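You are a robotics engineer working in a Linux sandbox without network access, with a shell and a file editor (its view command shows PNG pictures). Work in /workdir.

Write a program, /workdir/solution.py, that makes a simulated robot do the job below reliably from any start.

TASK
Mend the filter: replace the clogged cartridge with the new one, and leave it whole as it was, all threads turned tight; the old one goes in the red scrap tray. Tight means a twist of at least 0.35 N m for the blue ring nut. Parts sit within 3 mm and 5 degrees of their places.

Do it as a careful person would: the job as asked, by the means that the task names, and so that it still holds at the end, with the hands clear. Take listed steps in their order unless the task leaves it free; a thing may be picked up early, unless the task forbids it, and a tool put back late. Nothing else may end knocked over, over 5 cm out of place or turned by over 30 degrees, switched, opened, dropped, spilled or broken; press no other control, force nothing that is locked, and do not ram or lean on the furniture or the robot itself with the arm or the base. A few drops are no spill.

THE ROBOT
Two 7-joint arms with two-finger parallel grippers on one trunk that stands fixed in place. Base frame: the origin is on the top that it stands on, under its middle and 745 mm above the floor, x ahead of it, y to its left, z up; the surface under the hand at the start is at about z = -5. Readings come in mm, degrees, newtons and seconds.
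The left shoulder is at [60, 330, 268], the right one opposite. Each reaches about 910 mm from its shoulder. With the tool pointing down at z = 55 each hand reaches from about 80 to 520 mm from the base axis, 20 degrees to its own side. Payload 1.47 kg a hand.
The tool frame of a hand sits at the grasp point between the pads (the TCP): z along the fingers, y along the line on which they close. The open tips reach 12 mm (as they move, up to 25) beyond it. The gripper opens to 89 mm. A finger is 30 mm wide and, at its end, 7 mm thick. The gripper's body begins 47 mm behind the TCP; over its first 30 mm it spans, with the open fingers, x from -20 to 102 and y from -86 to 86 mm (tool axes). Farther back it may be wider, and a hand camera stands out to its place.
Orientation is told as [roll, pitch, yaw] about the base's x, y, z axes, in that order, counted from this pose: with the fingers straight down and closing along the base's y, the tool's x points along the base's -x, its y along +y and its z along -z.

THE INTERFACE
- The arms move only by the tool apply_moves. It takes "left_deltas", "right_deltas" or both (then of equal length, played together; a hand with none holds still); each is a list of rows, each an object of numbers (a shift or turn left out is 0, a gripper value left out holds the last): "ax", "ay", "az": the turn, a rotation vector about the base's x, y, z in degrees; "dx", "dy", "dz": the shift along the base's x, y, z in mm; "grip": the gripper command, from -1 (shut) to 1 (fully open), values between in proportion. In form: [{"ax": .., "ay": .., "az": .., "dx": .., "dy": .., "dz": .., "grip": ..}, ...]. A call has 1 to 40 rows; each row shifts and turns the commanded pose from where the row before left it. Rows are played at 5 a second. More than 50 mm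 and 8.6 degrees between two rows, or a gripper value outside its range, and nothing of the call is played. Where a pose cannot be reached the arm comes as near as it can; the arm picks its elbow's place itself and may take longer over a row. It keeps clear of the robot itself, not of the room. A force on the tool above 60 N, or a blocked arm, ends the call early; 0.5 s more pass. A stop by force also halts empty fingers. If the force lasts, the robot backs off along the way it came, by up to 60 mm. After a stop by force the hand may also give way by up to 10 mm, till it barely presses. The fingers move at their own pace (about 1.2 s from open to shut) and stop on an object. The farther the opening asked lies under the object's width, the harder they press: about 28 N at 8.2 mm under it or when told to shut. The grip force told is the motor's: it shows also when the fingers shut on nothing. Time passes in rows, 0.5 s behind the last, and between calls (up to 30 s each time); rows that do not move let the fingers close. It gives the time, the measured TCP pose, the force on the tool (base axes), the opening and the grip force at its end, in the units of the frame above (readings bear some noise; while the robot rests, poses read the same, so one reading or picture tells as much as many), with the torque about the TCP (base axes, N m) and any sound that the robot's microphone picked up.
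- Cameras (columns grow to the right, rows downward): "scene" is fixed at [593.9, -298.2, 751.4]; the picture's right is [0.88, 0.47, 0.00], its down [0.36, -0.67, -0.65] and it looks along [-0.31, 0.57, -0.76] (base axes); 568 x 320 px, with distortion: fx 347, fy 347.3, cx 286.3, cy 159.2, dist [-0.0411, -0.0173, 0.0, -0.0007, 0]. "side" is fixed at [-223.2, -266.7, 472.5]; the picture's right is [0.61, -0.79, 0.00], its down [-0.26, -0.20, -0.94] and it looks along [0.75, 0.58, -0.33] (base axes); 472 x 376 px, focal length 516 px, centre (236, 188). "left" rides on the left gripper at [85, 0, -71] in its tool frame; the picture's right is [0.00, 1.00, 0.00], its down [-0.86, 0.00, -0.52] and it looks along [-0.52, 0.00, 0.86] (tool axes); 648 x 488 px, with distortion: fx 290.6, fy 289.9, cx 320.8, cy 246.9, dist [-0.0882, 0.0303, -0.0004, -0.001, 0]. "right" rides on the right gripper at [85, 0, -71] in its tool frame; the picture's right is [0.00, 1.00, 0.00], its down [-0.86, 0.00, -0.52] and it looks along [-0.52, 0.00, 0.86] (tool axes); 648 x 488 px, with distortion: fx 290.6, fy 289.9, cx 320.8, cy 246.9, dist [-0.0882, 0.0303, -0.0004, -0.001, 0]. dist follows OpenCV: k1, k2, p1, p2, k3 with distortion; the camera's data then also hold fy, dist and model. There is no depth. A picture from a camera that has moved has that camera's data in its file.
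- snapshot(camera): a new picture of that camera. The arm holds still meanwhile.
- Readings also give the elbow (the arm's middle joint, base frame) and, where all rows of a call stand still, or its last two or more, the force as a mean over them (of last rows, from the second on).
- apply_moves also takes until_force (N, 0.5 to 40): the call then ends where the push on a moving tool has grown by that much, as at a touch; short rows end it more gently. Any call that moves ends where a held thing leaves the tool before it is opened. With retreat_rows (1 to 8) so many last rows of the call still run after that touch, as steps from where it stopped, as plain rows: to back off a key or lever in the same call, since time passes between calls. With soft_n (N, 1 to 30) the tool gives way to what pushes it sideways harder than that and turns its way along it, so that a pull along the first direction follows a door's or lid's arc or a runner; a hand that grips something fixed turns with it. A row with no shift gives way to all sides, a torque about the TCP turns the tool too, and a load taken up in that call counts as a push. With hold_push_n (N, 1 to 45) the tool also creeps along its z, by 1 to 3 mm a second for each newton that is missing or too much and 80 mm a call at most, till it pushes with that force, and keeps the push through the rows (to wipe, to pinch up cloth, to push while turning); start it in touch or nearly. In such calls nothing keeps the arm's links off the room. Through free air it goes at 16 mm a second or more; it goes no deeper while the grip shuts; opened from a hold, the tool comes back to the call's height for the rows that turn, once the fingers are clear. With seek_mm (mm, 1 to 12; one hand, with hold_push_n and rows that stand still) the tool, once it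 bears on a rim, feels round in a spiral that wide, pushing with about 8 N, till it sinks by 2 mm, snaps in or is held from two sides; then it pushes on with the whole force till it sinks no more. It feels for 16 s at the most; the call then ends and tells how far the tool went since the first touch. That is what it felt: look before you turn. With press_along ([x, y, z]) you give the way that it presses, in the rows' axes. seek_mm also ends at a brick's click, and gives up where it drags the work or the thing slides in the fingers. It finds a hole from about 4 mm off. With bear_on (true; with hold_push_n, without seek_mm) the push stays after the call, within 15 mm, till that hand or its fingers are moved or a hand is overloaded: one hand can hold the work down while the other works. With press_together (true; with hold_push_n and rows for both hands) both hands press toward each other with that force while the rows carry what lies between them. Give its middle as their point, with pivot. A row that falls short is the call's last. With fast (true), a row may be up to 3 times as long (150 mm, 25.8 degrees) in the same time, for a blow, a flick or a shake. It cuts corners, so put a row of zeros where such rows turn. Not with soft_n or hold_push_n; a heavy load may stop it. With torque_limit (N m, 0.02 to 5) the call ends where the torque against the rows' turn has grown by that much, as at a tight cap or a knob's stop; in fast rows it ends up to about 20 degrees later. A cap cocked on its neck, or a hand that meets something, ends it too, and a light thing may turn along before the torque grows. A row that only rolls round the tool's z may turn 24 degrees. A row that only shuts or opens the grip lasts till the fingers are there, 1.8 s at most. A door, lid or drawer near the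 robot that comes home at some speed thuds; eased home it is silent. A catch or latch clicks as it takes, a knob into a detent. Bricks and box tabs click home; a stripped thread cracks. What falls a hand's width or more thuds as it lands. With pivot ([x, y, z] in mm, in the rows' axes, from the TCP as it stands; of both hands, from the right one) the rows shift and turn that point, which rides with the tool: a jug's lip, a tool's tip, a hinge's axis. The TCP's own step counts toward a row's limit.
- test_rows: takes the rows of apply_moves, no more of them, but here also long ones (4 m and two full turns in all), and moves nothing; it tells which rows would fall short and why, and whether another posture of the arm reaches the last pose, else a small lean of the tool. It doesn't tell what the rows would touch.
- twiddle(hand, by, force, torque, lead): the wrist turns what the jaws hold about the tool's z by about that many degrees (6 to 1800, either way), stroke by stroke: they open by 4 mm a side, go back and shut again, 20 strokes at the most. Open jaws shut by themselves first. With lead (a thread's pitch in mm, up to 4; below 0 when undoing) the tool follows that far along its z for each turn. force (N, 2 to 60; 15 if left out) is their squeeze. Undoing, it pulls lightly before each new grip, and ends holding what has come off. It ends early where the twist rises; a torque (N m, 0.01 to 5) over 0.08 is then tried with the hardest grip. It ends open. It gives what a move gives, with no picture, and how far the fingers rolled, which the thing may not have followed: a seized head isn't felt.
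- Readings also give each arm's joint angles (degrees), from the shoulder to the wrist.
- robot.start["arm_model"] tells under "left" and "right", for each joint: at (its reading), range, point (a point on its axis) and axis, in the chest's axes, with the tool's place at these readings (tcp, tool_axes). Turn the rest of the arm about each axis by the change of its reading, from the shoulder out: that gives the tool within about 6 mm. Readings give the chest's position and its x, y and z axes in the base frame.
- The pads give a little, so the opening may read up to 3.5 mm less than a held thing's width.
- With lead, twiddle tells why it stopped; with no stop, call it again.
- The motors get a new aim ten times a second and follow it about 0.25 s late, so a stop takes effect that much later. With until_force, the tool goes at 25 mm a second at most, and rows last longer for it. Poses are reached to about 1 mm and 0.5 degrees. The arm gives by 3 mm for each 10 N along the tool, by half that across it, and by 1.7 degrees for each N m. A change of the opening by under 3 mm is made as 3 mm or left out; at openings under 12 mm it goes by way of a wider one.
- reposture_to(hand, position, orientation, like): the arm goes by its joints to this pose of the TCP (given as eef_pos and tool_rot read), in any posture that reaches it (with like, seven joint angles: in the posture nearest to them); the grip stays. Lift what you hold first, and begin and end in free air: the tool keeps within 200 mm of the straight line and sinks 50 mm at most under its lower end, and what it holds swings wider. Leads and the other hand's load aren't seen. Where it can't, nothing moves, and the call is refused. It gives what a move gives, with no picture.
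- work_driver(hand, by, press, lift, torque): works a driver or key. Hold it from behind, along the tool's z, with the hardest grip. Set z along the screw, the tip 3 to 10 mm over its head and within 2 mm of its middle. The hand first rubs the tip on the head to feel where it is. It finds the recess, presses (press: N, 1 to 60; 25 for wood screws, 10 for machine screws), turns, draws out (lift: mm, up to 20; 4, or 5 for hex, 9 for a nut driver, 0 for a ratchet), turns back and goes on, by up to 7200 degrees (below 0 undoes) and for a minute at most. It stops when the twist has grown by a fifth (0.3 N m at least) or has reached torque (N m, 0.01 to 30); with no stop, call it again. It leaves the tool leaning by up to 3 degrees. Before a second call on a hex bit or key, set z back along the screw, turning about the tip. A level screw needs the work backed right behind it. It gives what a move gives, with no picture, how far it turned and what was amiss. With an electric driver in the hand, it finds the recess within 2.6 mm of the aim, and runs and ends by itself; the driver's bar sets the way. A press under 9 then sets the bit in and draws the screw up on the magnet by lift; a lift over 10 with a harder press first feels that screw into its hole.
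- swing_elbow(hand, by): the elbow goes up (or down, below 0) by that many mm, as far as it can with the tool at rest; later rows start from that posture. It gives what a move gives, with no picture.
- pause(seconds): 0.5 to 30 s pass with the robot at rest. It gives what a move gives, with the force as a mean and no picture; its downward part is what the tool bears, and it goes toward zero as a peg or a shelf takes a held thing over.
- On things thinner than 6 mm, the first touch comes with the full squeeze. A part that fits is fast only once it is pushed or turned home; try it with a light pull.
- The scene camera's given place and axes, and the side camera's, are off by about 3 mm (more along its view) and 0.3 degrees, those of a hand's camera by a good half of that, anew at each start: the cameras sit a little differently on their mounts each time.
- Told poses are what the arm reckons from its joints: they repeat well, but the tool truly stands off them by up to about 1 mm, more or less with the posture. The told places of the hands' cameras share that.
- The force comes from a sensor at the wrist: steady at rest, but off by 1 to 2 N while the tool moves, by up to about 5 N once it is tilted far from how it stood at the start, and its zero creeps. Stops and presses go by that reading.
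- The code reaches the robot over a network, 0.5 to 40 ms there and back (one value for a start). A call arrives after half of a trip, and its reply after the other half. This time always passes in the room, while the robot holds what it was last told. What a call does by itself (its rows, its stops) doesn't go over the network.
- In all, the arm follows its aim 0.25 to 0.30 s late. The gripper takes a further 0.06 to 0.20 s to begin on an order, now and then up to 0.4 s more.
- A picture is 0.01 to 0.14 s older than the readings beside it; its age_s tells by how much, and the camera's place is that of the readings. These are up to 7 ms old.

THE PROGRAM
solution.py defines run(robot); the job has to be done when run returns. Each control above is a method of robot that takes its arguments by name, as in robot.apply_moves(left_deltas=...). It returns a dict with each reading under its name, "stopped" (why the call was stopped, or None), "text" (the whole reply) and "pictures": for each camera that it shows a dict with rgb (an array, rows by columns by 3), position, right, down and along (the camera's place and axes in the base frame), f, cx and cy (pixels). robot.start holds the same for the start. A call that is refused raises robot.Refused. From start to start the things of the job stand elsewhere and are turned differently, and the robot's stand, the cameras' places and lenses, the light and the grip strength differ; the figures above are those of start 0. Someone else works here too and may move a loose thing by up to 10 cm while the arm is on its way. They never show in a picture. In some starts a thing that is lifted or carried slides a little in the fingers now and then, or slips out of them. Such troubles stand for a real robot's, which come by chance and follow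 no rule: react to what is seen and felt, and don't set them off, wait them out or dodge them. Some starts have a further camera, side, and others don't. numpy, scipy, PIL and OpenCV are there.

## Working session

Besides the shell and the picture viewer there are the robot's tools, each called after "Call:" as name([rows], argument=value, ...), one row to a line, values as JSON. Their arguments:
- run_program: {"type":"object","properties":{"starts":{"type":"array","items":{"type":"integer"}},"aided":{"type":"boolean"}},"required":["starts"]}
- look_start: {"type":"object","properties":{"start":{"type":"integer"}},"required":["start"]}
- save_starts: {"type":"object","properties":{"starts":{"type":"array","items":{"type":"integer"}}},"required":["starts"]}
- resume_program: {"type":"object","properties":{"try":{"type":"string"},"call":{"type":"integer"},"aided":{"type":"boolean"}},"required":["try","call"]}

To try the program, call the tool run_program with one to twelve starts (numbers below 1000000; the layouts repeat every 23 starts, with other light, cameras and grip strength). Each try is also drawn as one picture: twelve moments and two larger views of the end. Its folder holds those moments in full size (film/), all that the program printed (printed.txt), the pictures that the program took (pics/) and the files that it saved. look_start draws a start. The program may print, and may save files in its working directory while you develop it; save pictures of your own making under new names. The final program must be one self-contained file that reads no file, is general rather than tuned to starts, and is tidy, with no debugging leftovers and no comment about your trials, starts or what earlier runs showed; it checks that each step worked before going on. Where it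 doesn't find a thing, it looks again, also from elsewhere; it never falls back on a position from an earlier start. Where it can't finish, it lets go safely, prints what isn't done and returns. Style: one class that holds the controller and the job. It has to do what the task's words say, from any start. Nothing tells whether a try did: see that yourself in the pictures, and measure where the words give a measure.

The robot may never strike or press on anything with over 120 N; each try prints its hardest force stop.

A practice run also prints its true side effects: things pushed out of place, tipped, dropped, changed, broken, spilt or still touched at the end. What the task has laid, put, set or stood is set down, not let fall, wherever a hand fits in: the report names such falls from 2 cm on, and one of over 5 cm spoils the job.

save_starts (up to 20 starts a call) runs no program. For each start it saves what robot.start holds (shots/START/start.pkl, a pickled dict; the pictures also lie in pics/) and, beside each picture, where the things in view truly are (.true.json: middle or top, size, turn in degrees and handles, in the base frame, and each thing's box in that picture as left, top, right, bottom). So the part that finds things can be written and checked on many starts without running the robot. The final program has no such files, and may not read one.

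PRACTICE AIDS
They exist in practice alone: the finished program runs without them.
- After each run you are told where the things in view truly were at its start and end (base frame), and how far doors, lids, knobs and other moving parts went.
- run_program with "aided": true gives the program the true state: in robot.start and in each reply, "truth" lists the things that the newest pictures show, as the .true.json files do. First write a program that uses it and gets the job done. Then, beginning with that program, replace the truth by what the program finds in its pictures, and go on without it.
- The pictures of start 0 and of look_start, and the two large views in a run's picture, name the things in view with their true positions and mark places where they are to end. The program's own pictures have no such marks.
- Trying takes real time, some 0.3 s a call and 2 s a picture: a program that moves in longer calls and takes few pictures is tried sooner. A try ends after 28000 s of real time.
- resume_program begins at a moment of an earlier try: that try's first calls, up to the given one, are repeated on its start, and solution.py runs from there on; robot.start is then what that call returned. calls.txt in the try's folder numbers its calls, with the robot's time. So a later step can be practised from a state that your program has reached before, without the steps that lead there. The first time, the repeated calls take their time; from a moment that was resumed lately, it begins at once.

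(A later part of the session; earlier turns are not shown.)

Call:
run_program(starts=[78,79,80,81,82,83,84,85,86,87,88,89])

```text
start 78: the program ran to its end; ended at 1009 s after 616 calls; force stops 0; side effects: none; picture: runs/045_start78/film.png
truly, at the start (base frame, mm): new cartridge middle [290.0, -39.0, 51.0], turned -106.0 degrees; white filter dome middle [387.0, 97.0, 132.0], turned -121.0 degrees; blue ring nut middle [387.0, 97.0, 113.0], turned -121.0 degrees; clogged cartridge middle [387.0, 97.0, 82.0], turned -121.0 degrees; filter scrap top [430.0, 324.0, -5.0], turned -102.0 degrees; limescale filter leaflet middle [570.0, 37.0, 123.0], turned -122.0 degrees; red scrap tray middle [430.0, 324.0, 7.0], turned -102.0 degrees; limescale filter middle [387.0, 97.0, 51.0], turned -121.0 degrees; spares tray middle [290.0, -39.0, -1.0], turned -106.0 degrees; yellow t-shirt middle [377.0, -294.0, 26.0], its own corners (two of the hem, then the upper outer ends) [[311.0, -249.0, -8.0], [385.0, -272.0, -8.0], [340.0, -387.0, -8.0], [363.0, -200.0, -6.0]], the middle of its top edge [428.0, -387.0, -8.0], 17% lying open
truly, at the end (base frame, mm): new cartridge middle [390.0, 88.0, 83.0], turned -91.0 degrees; white filter dome middle [391.0, 88.0, 132.0], turned 174.0 degrees; blue ring nut middle [391.0, 88.0, 113.0], turned -169.0 degrees; clogged cartridge middle [431.0, 325.0, 51.0], turned -86.0 degrees; filter scrap top [430.0, 324.0, -5.0], turned -102.0 degrees; red scrap tray middle [430.0, 324.0, 7.0], turned -102.0 degrees; limescale filter middle [391.0, 88.0, 51.0], turned -129.0 degrees; limescale filter leaflet middle [570.0, 37.0, 123.0], turned -122.0 degrees; yellow t-shirt middle [377.0, -294.0, 26.0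], its own corners (two of the hem, then the upper outer ends) [[311.0, -249.0, -8.0], [385.0, -272.0, -8.0], [340.0, -387.0, -8.0], [363.0, -200.0, -6.0]], the middle of its top edge [428.0, -387.0, -8.0], 17% lying open; teal beach shorts middle [762.0, 362.0, 24.0], its own corners (two of the hem, then the upper outer ends) [[729.0, 394.0, -8.0], [669.0, 279.0, -8.0], [759.0, 226.0, -4.0], [858.0, 339.0, -7.0]], the middle of its top edge [741.0, 287.0, -8.0], 18% lying open
Setback: the fingers missed the dome
The filter is mended; its ring nut bore 0.78 N m.

start 79: the program ran to its end; ended at 762 s after 458 calls; force stops 0; side effects: none; picture: runs/045_start79/film.png
truly, at the start (base frame, mm): new cartridge middle [408.0, -2.0, 55.0], turned -91.0 degrees; white filter dome middle [450.0, 151.0, 132.0], turned -97.0 degrees; blue ring nut middle [450.0, 151.0, 114.0], turned -97.0 degrees; clogged cartridge middle [450.0, 151.0, 84.0], turned -97.0 degrees; filter scrap top [420.0, 351.0, 2.0], turned -112.0 degrees; limescale filter leaflet middle [621.0, 152.0, 131.0], turned -97.0 degrees; spares tray middle [408.0, -2.0, 6.0], turned -91.0 degrees; limescale filter middle [450.0, 151.0, 55.0], turned -97.0 degrees; red scrap tray middle [420.0, 351.0, 13.0], turned -112.0 degrees; yellow t-shirt middle [602.0, -209.0, 33.0], its own corners (two of the hem, then the upper outer ends) [[523.0, -195.0, 0.0], [600.0, -186.0, -1.0], [607.0, -309.0, -1.0], [551.0, -130.0, 1.0]], the middle of its top edge [687.0, -273.0, 0.0], 17% lying open
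truly, at the end (base frame, mm): new cartridge middle [452.0, 151.0, 84.0], turned -73.0 degrees; white filter dome middle [451.0, 152.0, 132.0], turned -100.0 degrees; blue ring nut middle [451.0, 152.0, 114.0], turned 85.0 degrees; clogged cartridge middle [419.0, 347.0, 55.0], turned -70.0 degrees; filter scrap top [420.0, 351.0, 2.0], turned -112.0 degrees; red scrap tray middle [420.0, 351.0, 13.0], turned -112.0 degrees; limescale filter middle [451.0, 152.0, 55.0], turned -98.0 degrees; limescale filter leaflet middle [621.0, 152.0, 131.0], turned -97.0 degrees; teal beach shorts middle [683.0, 547.0, 32.0], its own corners (two of the hem, then the upper outer ends) [[639.0, 563.0, -1.0], [632.0, 433.0, -1.0], [736.0, 422.0, 4.0], [779.0, 566.0, 0.0]], the middle of its top edge [694.0, 470.0, -1.0], 18% lying open
The filter is mended; its ring nut bore 0.85 N m.

start 80: the program ran to its end; ended at 1016 s after 670 calls; force stops 0; side effects: none; picture: runs/045_start80/film.png
truly, at the start (base frame, mm): new cartridge middle [291.0, -105.0, 51.0], turned -137.0 degrees; white filter dome middle [397.0, 62.0, 125.0], turned -122.0 degrees; blue ring nut middle [397.0, 62.0, 108.0], turned -122.0 degrees; clogged cartridge middle [397.0, 62.0, 79.0], turned -122.0 degrees; filter scrap top [441.0, 282.0, -2.0], turned -106.0 degrees; limescale filter leaflet middle [568.0, -32.0, 127.0], turned -121.0 degrees; spares tray middle [291.0, -105.0, 2.0], turned -137.0 degrees; limescale filter middle [397.0, 62.0, 51.0], turned -122.0 degrees; yellow t-shirt middle [380.0, -329.0, 30.0], its own corners (two of the hem, then the upper outer ends) [[314.0, -282.0, -4.0], [388.0, -307.0, -4.0], [342.0, -421.0, -4.0], [368.0, -235.0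, -3.0]], the middle of its top edge [430.0, -423.0, -4.0], 17% lying open; red scrap tray middle [441.0, 282.0, 9.0], turned -106.0 degrees
truly, at the end (base frame, mm): new cartridge middle [401.0, 57.0, 79.0], turned -121.0 degrees; white filter dome middle [399.0, 57.0, 125.0], turned -121.0 degrees; blue ring nut middle [400.0, 57.0, 108.0], turned 95.0 degrees; clogged cartridge middle [443.0, 278.0, 51.0], turned -90.0 degrees; filter scrap top [441.0, 282.0, -2.0], turned -106.0 degrees; red scrap tray middle [441.0, 282.0, 9.0], turned -106.0 degrees; limescale filter middle [400.0, 57.0, 51.0], turned -130.0 degrees; limescale filter leaflet middle [568.0, -32.0, 127.0], turned -121.0 degrees; yellow t-shirt middle [380.0, -329.0, 30.0], its own corners (two of the hem, then the upper outer ends) [[314.0, -282.0, -4.0], [388.0, -307.0, -4.0], [342.0, -421.0, -4.0], [368.0, -235.0, -3.0]], the middle of its top edge [430.0, -423.0, -4.0], 17% lying open; teal beach shorts middle [776.0, 320.0, 28.0], its own corners (two of the hem, then the upper outer ends) [[743.0, 353.0, -4.0], [682.0, 239.0, -4.0], [771.0, 184.0, 0.0], [871.0, 296.0, -3.0]], the middle of its top edge [753.0, 245.0, -4.0], 18% lying open
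The filter is mended; its ring nut bore 0.69 N m.

start 81: the program ran to its end; ended at 842 s after 504 calls; force stops 0; side effects: none; picture: runs/045_start81/film.png
truly, at the start (base frame, mm): new cartridge middle [211.0, 96.0, 53.0], turned -154.0 degrees; white filter dome middle [362.0, 193.0, 129.0], turned -146.0 degrees; blue ring nut middle [362.0, 193.0, 111.0], turned -146.0 degrees; clogged cartridge middle [362.0, 193.0, 82.0], turned -146.0 degrees; filter scrap top [483.0, 359.0, 0.0], turned -159.0 degrees; limescale filter leaflet middle [443.0, 27.0, 129.0], turned -146.0 degrees; red scrap tray middle [483.0, 359.0, 10.0], turned -159.0 degrees; limescale filter middle [362.0, 193.0, 53.0], turned -146.0 degrees; spares tray middle [211.0, 96.0, 4.0], turned -154.0 degrees; yellow t-shirt middle [190.0, -158.0, 32.0], its own corners (two of the hem, then the upper outer ends) [[149.0, -89.0, -2.0], [206.0, -142.0, -2.0], [118.0, -227.0, -3.0], [216.0, -67.0, -1.0]], the middle of its top edge [198.0, -264.0, -2.0], 17% lying open
truly, at the end (base frame, mm): new cartridge middle [360.0, 190.0, 82.0], turned -129.0 degrees; white filter dome middle [360.0, 190.0, 129.0], turned -158.0 degrees; blue ring nut middle [360.0, 190.0, 111.0], turned -51.0 degrees; clogged cartridge middle [481.0, 360.0, 53.0], turned -119.0 degrees; filter scrap top [483.0, 359.0, 0.0], turned -159.0 degrees; red scrap tray middle [483.0, 359.0, 10.0], turned -159.0 degrees; limescale filter middle [360.0, 190.0, 53.0], turned -151.0 degrees; limescale filter leaflet middle [443.0, 27.0, 129.0], turned -146.0 degrees; teal beach shorts middle [813.0, 279.0, 30.0], its own corners (two of the hem, then the upper outer ends) [[796.0, 322.0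, -2.0], [694.0, 242.0, -2.0], [754.0, 156.0, 2.0], [890.0, 218.0, -1.0]], the middle of its top edge [762.0, 219.0, -2.0], 18% lying open
The filter is mended; its ring nut bore 0.87 N m.

start 82: the program ran to its end; ended at 838 s after 496 calls; force stops 0; side effects: none; picture: runs/045_start82/film.png
truly, at the start (base frame, mm): new cartridge middle [327.0, 71.0, 59.0], turned -90.0 degrees; white filter dome middle [341.0, 227.0, 141.0], turned -90.0 degrees; blue ring nut middle [341.0, 227.0, 122.0], turned -90.0 degrees; clogged cartridge middle [341.0, 227.0, 90.0], turned -90.0 degrees; filter scrap top [265.0, 429.0, 1.0], turned -94.0 degrees; yellow t-shirt middle [537.0, -112.0, 33.0], its own corners (two of the hem, then the upper outer ends) [[457.0, -108.0, -1.0], [532.0, -89.0, -1.0], [555.0, -210.0, -1.0], [476.0, -40.0, 0.0]], the middle of its top edge [629.0, -164.0, -1.0], 17% lying open; limescale filter leaflet middle [527.0, 253.0, 130.0], turned -92.0 degrees; red scrap tray middle [265.0, 429.0, 12.0], turned -94.0 degrees; spares tray middle [327.0, 71.0, 6.0], turned -90.0 degrees; teal beach shorts middle [522.0, 648.0, 31.0], its own corners (two of the hem, then the upper outer ends) [[477.0, 659.0, -1.0], [486.0, 529.0, -1.0], [591.0, 531.0, 3.0], [615.0, 679.0, 0.0]], the middle of its top edge [543.0, 573.0, -1.0], 18% lying open; limescale filter middle [341.0, 227.0, 59.0], turned -90.0 degrees
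truly, at the end (base frame, mm): new cartridge middle [343.0, 228.0, 91.0], turned -68.0 degrees; white filter dome middle [343.0, 227.0, 141.0], turned -114.0 degrees; blue ring nut middle [343.0, 228.0, 122.0], turned 95.0 degrees; clogged cartridge middle [262.0, 428.0, 59.0], turned -40.0 degrees; filter scrap top [265.0, 429.0, 1.0], turned -94.0 degrees; red scrap tray middle [265.0, 429.0, 12.0], turned -94.0 degrees; limescale filter middle [343.0, 228.0, 59.0], turned -92.0 degrees; limescale filter leaflet middle [527.0, 253.0, 130.0], turned -92.0 degrees; teal beach shorts middle [522.0, 648.0, 31.0], its own corners (two of the hem, then the upper outer ends) [[477.0, 659.0, -1.0], [486.0, 529.0, -1.0], [591.0, 531.0, 3.0], [615.0, 679.0, 0.0]], the middle of its top edge [543.0, 573.0, -1.0], 18% lying open
truly, parts that move: teal welcome box left front ear turns from 90 (shut) to 0 (open) degrees: -0 at the start, -0 to -0 on the way, -0 at the end; teal welcome box front wall turns from 90 (shut) to 0 (open) degrees: -0 at the start, -0 to -0 on the way, -0 at the end
The filter is mended; its ring nut bore 0.80 N m.

start 83: the program ran to its end; ended at 754 s after 426 calls; force stops 0; side effects: none; picture: runs/045_start83/film.png
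truly, at the start (base frame, mm): new cartridge middle [280.0, 47.0, 46.0], turned -121.0 degrees; white filter dome middle [434.0, 124.0, 119.0], turned -148.0 degrees; blue ring nut middle [434.0, 124.0, 102.0], turned -148.0 degrees; clogged cartridge middle [434.0, 124.0, 74.0], turned -148.0 degrees; filter scrap top [537.0, 282.0, -4.0], turned -136.0 degrees; limescale filter leaflet middle [548.0, -27.0, 124.0], turned -149.0 degrees; limescale filter middle [434.0, 124.0, 46.0], turned -148.0 degrees; spares tray middle [280.0, 47.0, -1.0], turned -121.0 degrees; yellow t-shirt middle [249.0, -221.0, 27.0], its own corners (two of the hem, then the upper outer ends) [[210.0, -150.0, -7.0], [265.0, -205.0, -7.0], [174.0, -287.0, -7.0], [278.0, -131.0, -6.0]], the middle of its top edge [253.0, -327.0, -7.0], 17% lying open
truly, at the end (base frame, mm): new cartridge middle [434.0, 122.0, 74.0], turned -102.0 degrees; white filter dome middle [434.0, 122.0, 119.0], turned -146.0 degrees; blue ring nut middle [434.0, 122.0, 102.0], turned -94.0 degrees; clogged cartridge middle [534.0, 282.0, 46.0], turned -129.0 degrees; filter scrap top [537.0, 282.0, -4.0], turned -136.0 degrees; red scrap tray middle [537.0, 282.0, 7.0], turned -136.0 degrees; limescale filter middle [434.0, 122.0, 46.0], turned -152.0 degrees; limescale filter leaflet middle [548.0, -27.0, 124.0], turned -149.0 degrees; yellow t-shirt middle [249.0, -221.0, 27.0], its own corners (two of the hem, then the upper outer ends) [[210.0, -150.0, -7.0], [265.0, -205.0, -7.0], [174.0, -287.0, -7.0], [278.0, -131.0, -6.0]], the middle of its top edge [253.0, -327.0, -7.0], 17% lying open
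The filter is mended; its ring nut bore 0.91 N m.

start 84: the program ran to its end; ended at 831 s after 486 calls; force stops 0; side effects: none; picture: runs/045_start84/film.png
truly, at the start (base frame, mm): new cartridge middle [120.0, 114.0, 55.0], turned -152.0 degrees; white filter dome middle [281.0, 226.0, 133.0], turned -138.0 degrees; blue ring nut middle [281.0, 226.0, 115.0], turned -139.0 degrees; clogged cartridge middle [281.0, 226.0, 85.0], turned -139.0 degrees; filter scrap top [397.0, 411.0, 1.0], turned -143.0 degrees; limescale filter leaflet middle [386.0, 77.0, 130.0], turned -139.0 degrees; red scrap tray middle [397.0, 411.0, 12.0], turned -143.0 degrees; limescale filter middle [281.0, 226.0, 55.0], turned -139.0 degrees
truly, at the end (base frame, mm): new cartridge middle [279.0, 218.0, 85.0], turned -51.0 degrees; white filter dome middle [279.0, 219.0, 133.0], turned -146.0 degrees; blue ring nut middle [279.0, 219.0, 115.0], turned 29.0 degrees; clogged cartridge middle [395.0, 412.0, 55.0], turned -99.0 degrees; filter scrap top [398.0, 411.0, 1.0], turned -143.0 degrees; red scrap tray middle [398.0, 411.0, 12.0], turned -143.0 degrees; limescale filter middle [279.0, 219.0, 55.0], turned -147.0 degrees; limescale filter leaflet middle [386.0, 77.0, 130.0], turned -139.0 degrees; teal beach shorts middle [718.0, 368.0, 31.0], its own corners (two of the hem, then the upper outer ends) [[696.0, 408.0, -1.0], [605.0, 316.0, -1.0], [675.0, 238.0, 3.0], [803.0, 317.0, 0.0]], the middle of its top edge [675.0, 302.0, -1.0], 18% lying open
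The filter is mended; its ring nut bore 0.77 N m.

start 85: the program ran to its end; ended at 746 s after 422 calls; force stops 0; side effects: none; picture: runs/045_start85/film.png
truly, at the start (base frame, mm): new cartridge middle [256.0, 8.0, 55.0], turned -98.0 degrees; white filter dome middle [304.0, 182.0, 138.0], turned -101.0 degrees; blue ring nut middle [304.0, 182.0, 119.0], turned -101.0 degrees; clogged cartridge middle [304.0, 182.0, 87.0], turned -101.0 degrees; filter scrap top [280.0, 387.0, -3.0], turned -99.0 degrees; red scrap tray middle [280.0, 387.0, 7.0], turned -99.0 degrees; limescale filter leaflet middle [493.0, 171.0, 125.0], turned -103.0 degrees; limescale filter middle [304.0, 182.0, 55.0], turned -101.0 degrees; spares tray middle [256.0, 8.0, 1.0], turned -98.0 degrees; yellow t-shirt middle [432.0, -188.0, 28.0], its own corners (two of the hem, then the upper outer ends) [[354.0, -169.0, -6.0], [432.0, -164.0, -6.0], [431.0, -287.0, -6.0], [386.0, -105.0, -4.0]], the middle of its top edge [513.0, -256.0, -6.0], 17% lying open; teal beach shorts middle [562.0, 562.0, 26.0], its own corners (two of the hem, then the upper outer ends) [[519.0, 581.0, -6.0], [504.0, 452.0, -6.0], [607.0, 433.0, -2.0], [659.0, 574.0, -5.0]], the middle of its top edge [568.0, 484.0, -6.0], 18% lying open
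truly, at the end (base frame, mm): new cartridge middle [305.0, 183.0, 87.0], turned -72.0 degrees; white filter dome middle [304.0, 182.0, 138.0], turned 64.0 degrees; blue ring nut middle [304.0, 182.0, 119.0], turned 146.0 degrees; clogged cartridge middle [278.0, 389.0, 55.0], turned -57.0 degrees; filter scrap top [280.0, 387.0, -3.0], turned -99.0 degrees; red scrap tray middle [280.0, 387.0, 7.0], turned -99.0 degrees; limescale filter middle [304.0, 182.0, 55.0], turned -101.0 degrees; limescale filter leaflet middle [493.0, 171.0, 125.0], turned -103.0 degrees; teal beach shorts middle [562.0, 562.0, 26.0], its own corners (two of the hem, then the upper outer ends) [[519.0, 581.0, -6.0], [504.0, 452.0, -6.0], [607.0, 433.0, -2.0], [659.0, 574.0, -5.0]], the middle of its top edge [568.0, 484.0, -6.0], 18% lying open
The filter is mended; its ring nut bore 0.80 N m.

start 86: the program ran to its end; ended at 757 s after 440 calls; force stops 0; side effects: none; picture: runs/045_start86/film.png
truly, at the start (base frame, mm): new cartridge middle [255.0, -79.0, 54.0], turned -115.0 degrees; white filter dome middle [380.0, 43.0, 129.0], turned -127.0 degrees; blue ring nut middle [380.0, 43.0, 112.0], turned -127.0 degrees; clogged cartridge middle [380.0, 43.0, 82.0], turned -127.0 degrees; filter scrap top [446.0, 261.0, 2.0], turned -146.0 degrees; limescale filter leaflet middle [542.0, -31.0, 131.0], turned -129.0 degrees; spares tray middle [255.0, -79.0, 6.0], turned -115.0 degrees; limescale filter middle [380.0, 43.0, 54.0], turned -127.0 degrees; yellow t-shirt middle [329.0, -345.0, 33.0], its own corners (two of the hem, then the upper outer ends) [[268.0, -293.0, 0.0], [339.0, -324.0, -1.0], [283.0, -434.0, -1.0], [325.0, -251.0, 1.0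]], the middle of its top edge [371.0, -443.0, 0.0], 17% lying open; red scrap tray middle [446.0, 261.0, 13.0], turned -146.0 degrees
truly, at the end (base frame, mm): new cartridge middle [381.0, 41.0, 83.0], turned -95.0 degrees; white filter dome middle [381.0, 42.0, 129.0], turned -129.0 degrees; blue ring nut middle [381.0, 42.0, 111.0], turned 149.0 degrees; clogged cartridge middle [449.0, 266.0, 54.0], turned -96.0 degrees; filter scrap top [447.0, 261.0, 2.0], turned -146.0 degrees; red scrap tray middle [447.0, 261.0, 13.0], turned -146.0 degrees; limescale filter middle [381.0, 42.0, 54.0], turned -129.0 degrees; limescale filter leaflet middle [542.0, -31.0, 131.0], turned -129.0 degrees; yellow t-shirt middle [329.0, -345.0, 33.0], its own corners (two of the hem, then the upper outer ends) [[268.0, -293.0, 0.0], [339.0, -324.0, -1.0], [283.0, -434.0, -1.0], [325.0, -251.0, 1.0]], the middle of its top edge [371.0, -443.0, 0.0], 17% lying open; teal beach shorts middle [780.0, 267.0, 32.0], its own corners (two of the hem, then the upper outer ends) [[750.0, 303.0, 0.0], [679.0, 195.0, -1.0], [763.0, 132.0, 4.0], [873.0, 235.0, 0.0]], the middle of its top edge [751.0, 195.0, 0.0], 18% lying open
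The filter is mended; its ring nut bore 0.93 N m.

start 87: the program ran to its end; ended at 761 s after 435 calls; force stops 0; side effects: none; picture: runs/045_start87/film.png
truly, at the start (base frame, mm): new cartridge middle [267.0, 19.0, 56.0], turned -151.0 degrees; white filter dome middle [428.0, 122.0, 133.0], turned -146.0 degrees; blue ring nut middle [428.0, 122.0, 115.0], turned -146.0 degrees; clogged cartridge middle [428.0, 122.0, 85.0], turned -146.0 degrees; filter scrap top [561.0, 283.0, 2.0], turned -126.0 degrees; limescale filter leaflet middle [570.0, 2.0, 131.0], turned -146.0 degrees; limescale filter middle [428.0, 122.0, 56.0], turned -146.0 degrees; spares tray middle [267.0, 19.0, 6.0], turned -151.0 degrees
truly, at the end (base frame, mm): new cartridge middle [429.0, 120.0, 85.0], turned -132.0 degrees; white filter dome middle [429.0, 121.0, 133.0], turned -149.0 degrees; blue ring nut middle [428.0, 120.0, 115.0], turned 104.0 degrees; clogged cartridge middle [560.0, 284.0, 56.0], turned -118.0 degrees; filter scrap top [561.0, 283.0, 2.0], turned -126.0 degrees; red scrap tray middle [561.0, 283.0, 13.0], turned -126.0 degrees; limescale filter leaflet middle [570.0, 2.0, 131.0], turned -146.0 degrees; limescale filter middle [428.0, 120.0, 56.0], turned -149.0 degrees; teal beach shorts middle [879.0, 206.0, 32.0], its own corners (two of the hem, then the upper outer ends) [[862.0, 249.0, 0.0], [760.0, 169.0, 0.0], [820.0, 83.0, 4.0], [957.0, 145.0, 0.0]], the middle of its top edge [828.0, 147.0, 0.0], 18% lying open; yellow t-shirt middle [256.0, -230.0, 34.0], its own corners (two of the hem, then the upper outer ends) [[214.0, -161.0, 0.0], [272.0, -213.0, 0.0], [184.0, -299.0, -1.0], [282.0, -139.0, 1.0]],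 the middle of its top edge [263.0, -335.0, 0.0], 17% lying open
Setback: the ring nut slipped out of the fingers
The filter is mended; its ring nut bore 0.79 N m.

start 88: the program ran to its end; ended at 811 s after 489 calls; force stops 0; side effects: none; picture: runs/045_start88/film.png
truly, at the start (base frame, mm): new cartridge middle [358.0, 21.0, 58.0], turned -86.0 degrees; white filter dome middle [383.0, 180.0, 139.0], turned -97.0 degrees; blue ring nut middle [383.0, 180.0, 120.0], turned -97.0 degrees; clogged cartridge middle [383.0, 180.0, 89.0], turned -97.0 degrees; filter scrap top [328.0, 393.0, 2.0], turned -83.0 degrees; limescale filter leaflet middle [566.0, 153.0, 131.0], turned -94.0 degrees; spares tray middle [358.0, 21.0, 6.0], turned -86.0 degrees; yellow t-shirt middle [533.0, -182.0, 33.0], its own corners (two of the hem, then the upper outer ends) [[454.0, -167.0, 0.0], [531.0, -158.0, -1.0], [537.0, -281.0, -1.0], [482.0, -102.0, 1.0]], the middle of its top edge [617.0, -246.0, -1.0], 17% lying open; limescale filter middle [383.0, 180.0, 58.0], turned -97.0 degrees; red scrap tray middle [328.0, 393.0, 13.0], turned -83.0 degrees
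truly, at the end (base frame, mm): new cartridge middle [386.0, 178.0, 89.0], turned -73.0 degrees; white filter dome middle [387.0, 178.0, 139.0], turned -115.0 degrees; blue ring nut middle [386.0, 178.0, 120.0], turned 100.0 degrees; clogged cartridge middle [331.0, 399.0, 58.0], turned -63.0 degrees; filter scrap top [328.0, 393.0, 2.0], turned -83.0 degrees; red scrap tray middle [328.0, 393.0, 13.0], turned -83.0 degrees; limescale filter middle [386.0, 178.0, 58.0], turned -101.0 degrees; limescale filter leaflet middle [566.0, 153.0, 131.0], turned -94.0 degrees; teal beach shorts middle [619.0, 574.0, 31.0], its own corners (two of the hem, then the upper outer ends) [[575.0, 590.0, -1.0], [567.0, 461.0, -1.0], [671.0, 448.0, 4.0], [715.0, 592.0, 0.0]], the middle of its top edge [629.0, 497.0, -1.0], 18% lying open
The filter is mended; its ring nut bore 0.87 N m.

start 89: the program ran to its end; ended at 767 s after 443 calls; force stops 0; side effects: none; picture: runs/045_start89/film.png
truly, at the start (base frame, mm): new cartridge middle [276.0, -59.0, 52.0], turned -136.0 degrees; white filter dome middle [377.0, 62.0, 127.0], turned -121.0 degrees; blue ring nut middle [377.0, 62.0, 110.0], turned -121.0 degrees; clogged cartridge middle [377.0, 62.0, 81.0], turned -121.0 degrees; filter scrap top [408.0, 271.0, 1.0], turned -129.0 degrees; limescale filter leaflet middle [534.0, -12.0, 130.0], turned -123.0 degrees; spares tray middle [276.0, -59.0, 4.0], turned -136.0 degrees; limescale filter middle [377.0, 62.0, 52.0], turned -121.0 degrees; red scrap tray middle [408.0, 271.0, 11.0], turned -129.0 degrees; yellow t-shirt middle [368.0, -329.0, 32.0], its own corners (two of the hem, then the upper outer ends) [[302.0, -284.0, -1.0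], [376.0, -307.0, -2.0], [332.0, -422.0, -2.0], [354.0, -235.0, 0.0]], the middle of its top edge [420.0, -421.0, -2.0], 17% lying open
truly, at the end (base frame, mm): new cartridge middle [378.0, 63.0, 81.0], turned -119.0 degrees; white filter dome middle [378.0, 63.0, 127.0], turned -123.0 degrees; blue ring nut middle [378.0, 63.0, 109.0], turned -9.0 degrees; clogged cartridge middle [403.0, 273.0, 52.0], turned -88.0 degrees; filter scrap top [408.0, 271.0, 1.0], turned -129.0 degrees; red scrap tray middle [408.0, 271.0, 11.0], turned -129.0 degrees; limescale filter middle [378.0, 63.0, 52.0], turned -123.0 degrees; limescale filter leaflet middle [534.0, -12.0, 130.0], turned -123.0 degrees; yellow t-shirt middle [368.0, -329.0, 32.0], its own corners (two of the hem, then the upper outer ends) [[302.0, -284.0, -1.0], [376.0, -307.0, -2.0], [332.0, -422.0, -2.0], [354.0, -235.0, 0.0]], the middle of its top edge [420.0, -421.0, -2.0], 17% lying open; teal beach shorts middle [751.0, 329.0, 30.0], its own corners (two of the hem, then the upper outer ends) [[717.0, 361.0, -2.0], [658.0, 246.0, -2.0], [748.0, 192.0, 3.0], [847.0, 306.0, -1.0]], the middle of its top edge [730.0, 253.0, -2.0], 18% lying open
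The filter is mended; its ring nut bore 0.80 N m.
```

```bash
cd /workdir; for d in runs/044_start* runs/045_start*; do echo -n "${d#runs/04?_start}:$(( $(grep -c pause $d/calls.txt) / 2 )) "; done; echo; ls runs/045_start80/pics | tail -8; python3 - <<'EOF'
import glob,cv2,numpy as np
tiles=[]
for d in sorted(glob.glob('runs/045_start*')):
    f=sorted(glob.glob(d+'/film/*.png'))[-1]
    im=cv2.resize(cv2.imread(f),(400,225),interpolation=cv2.INTER_AREA); cv2.putText(im,d[-2:],(5,20),0,0.7,(0,0,255),2); tiles.append(im)
cv2.imwrite('end045.png',np.vstack([np.hstack(tiles[i:i+3]) for i in range(0,12,3)]))
EOF
```

```text
66:18 67:18 68:46 69:26 70:14 71:5 72:15 73:24 74:49 75:17 76:11 77:20 78:59 79:25 80:89 81:30 82:33 83:15 84:29 85:15 86:21 87:12 88:36 89:12 
718_left.json
718_left.png
720_left.json
720_left.png
723_left.json
723_left.png
724_left.json
724_left.png
```

View /workdir/end045.png

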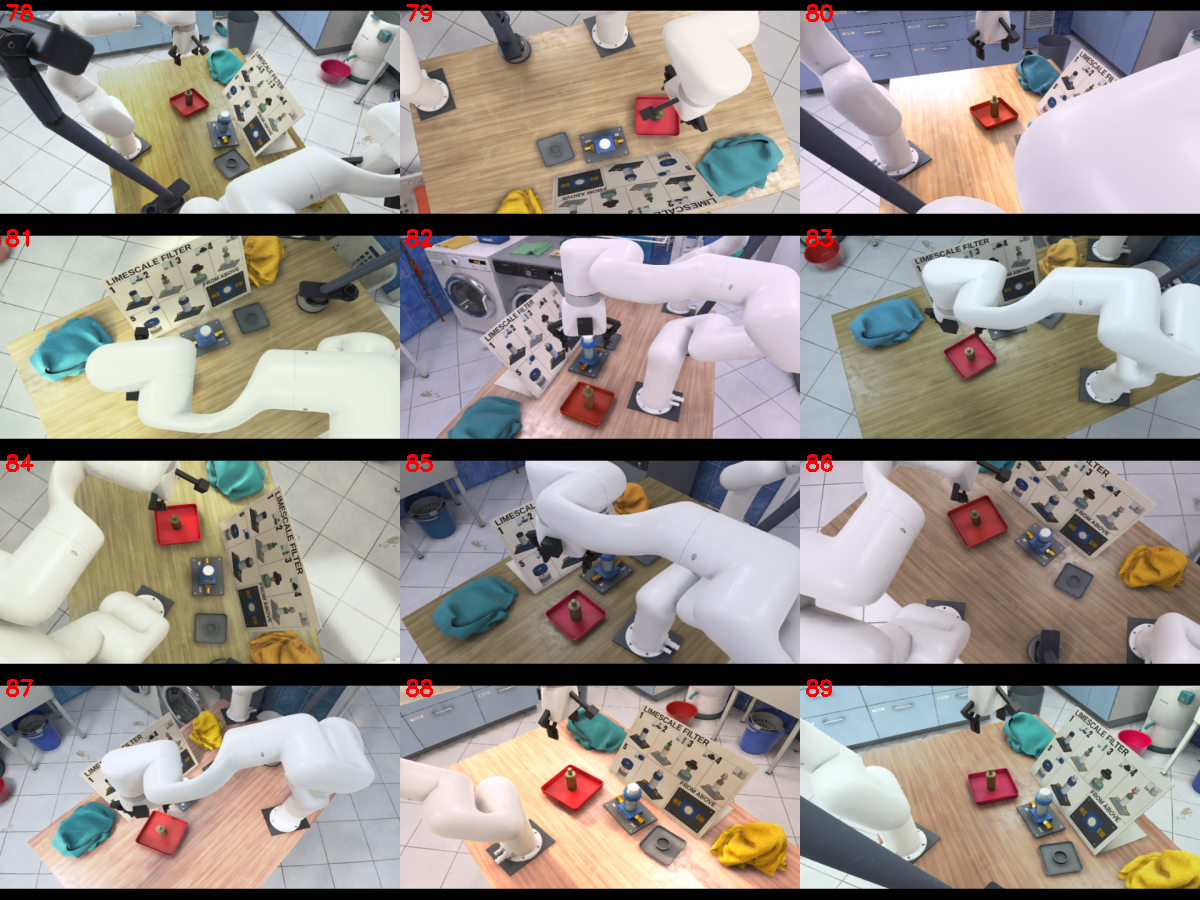

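```bash
cd /workdir; cmp solution.py runs/045_start89/solution.py && echo "solution.py is the tested version"; grep -n -i -E "open\(|pickle|truth|dev only|start [0-9]|TODO" solution.py; grep -c "^class " solution.py; python3 - <<'EOF'
import glob,cv2,numpy as np
rows=[[],[]]
for s in (80,81,83,87):
    fs=sorted(glob.glob(f'runs/045_start{s}/pics/*_left.png'))
    for r,f in zip(rows,(fs[-4],fs[-1])):
        im=cv2.resize(cv2.imread(f),(324,244),interpolation=cv2.INTER_AREA); cv2.putText(im,str(s),(5,20),0,0.7,(0,0,255),2); r.append(im)
cv2.imwrite('end045_hand.png',np.vstack([np.hstack(r) for r in rows]))
EOF
```

```text
solution.py is the tested version
1
```

View /workdir/end045_hand.png

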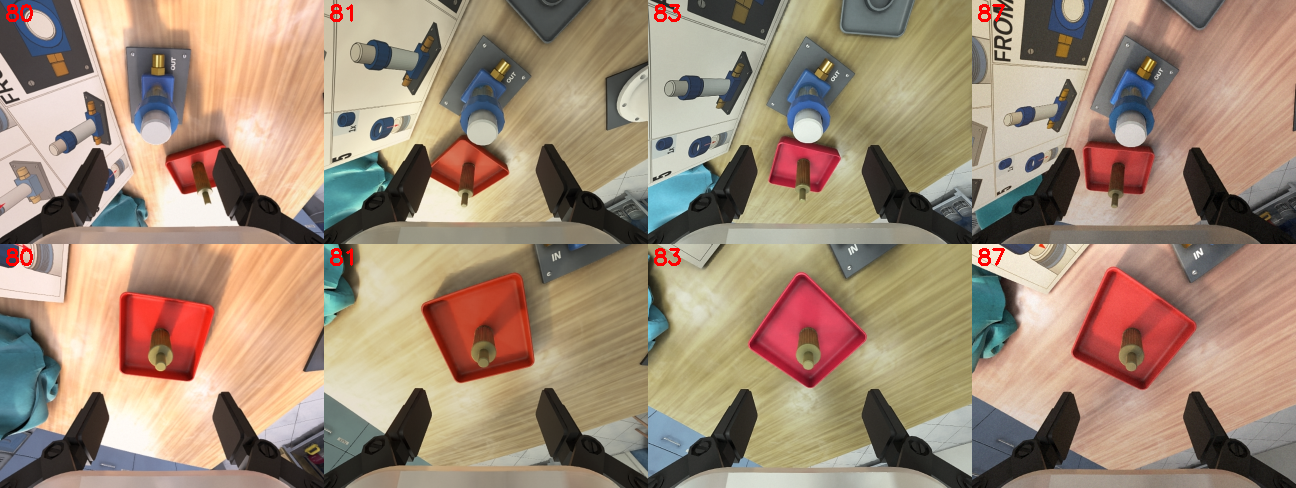

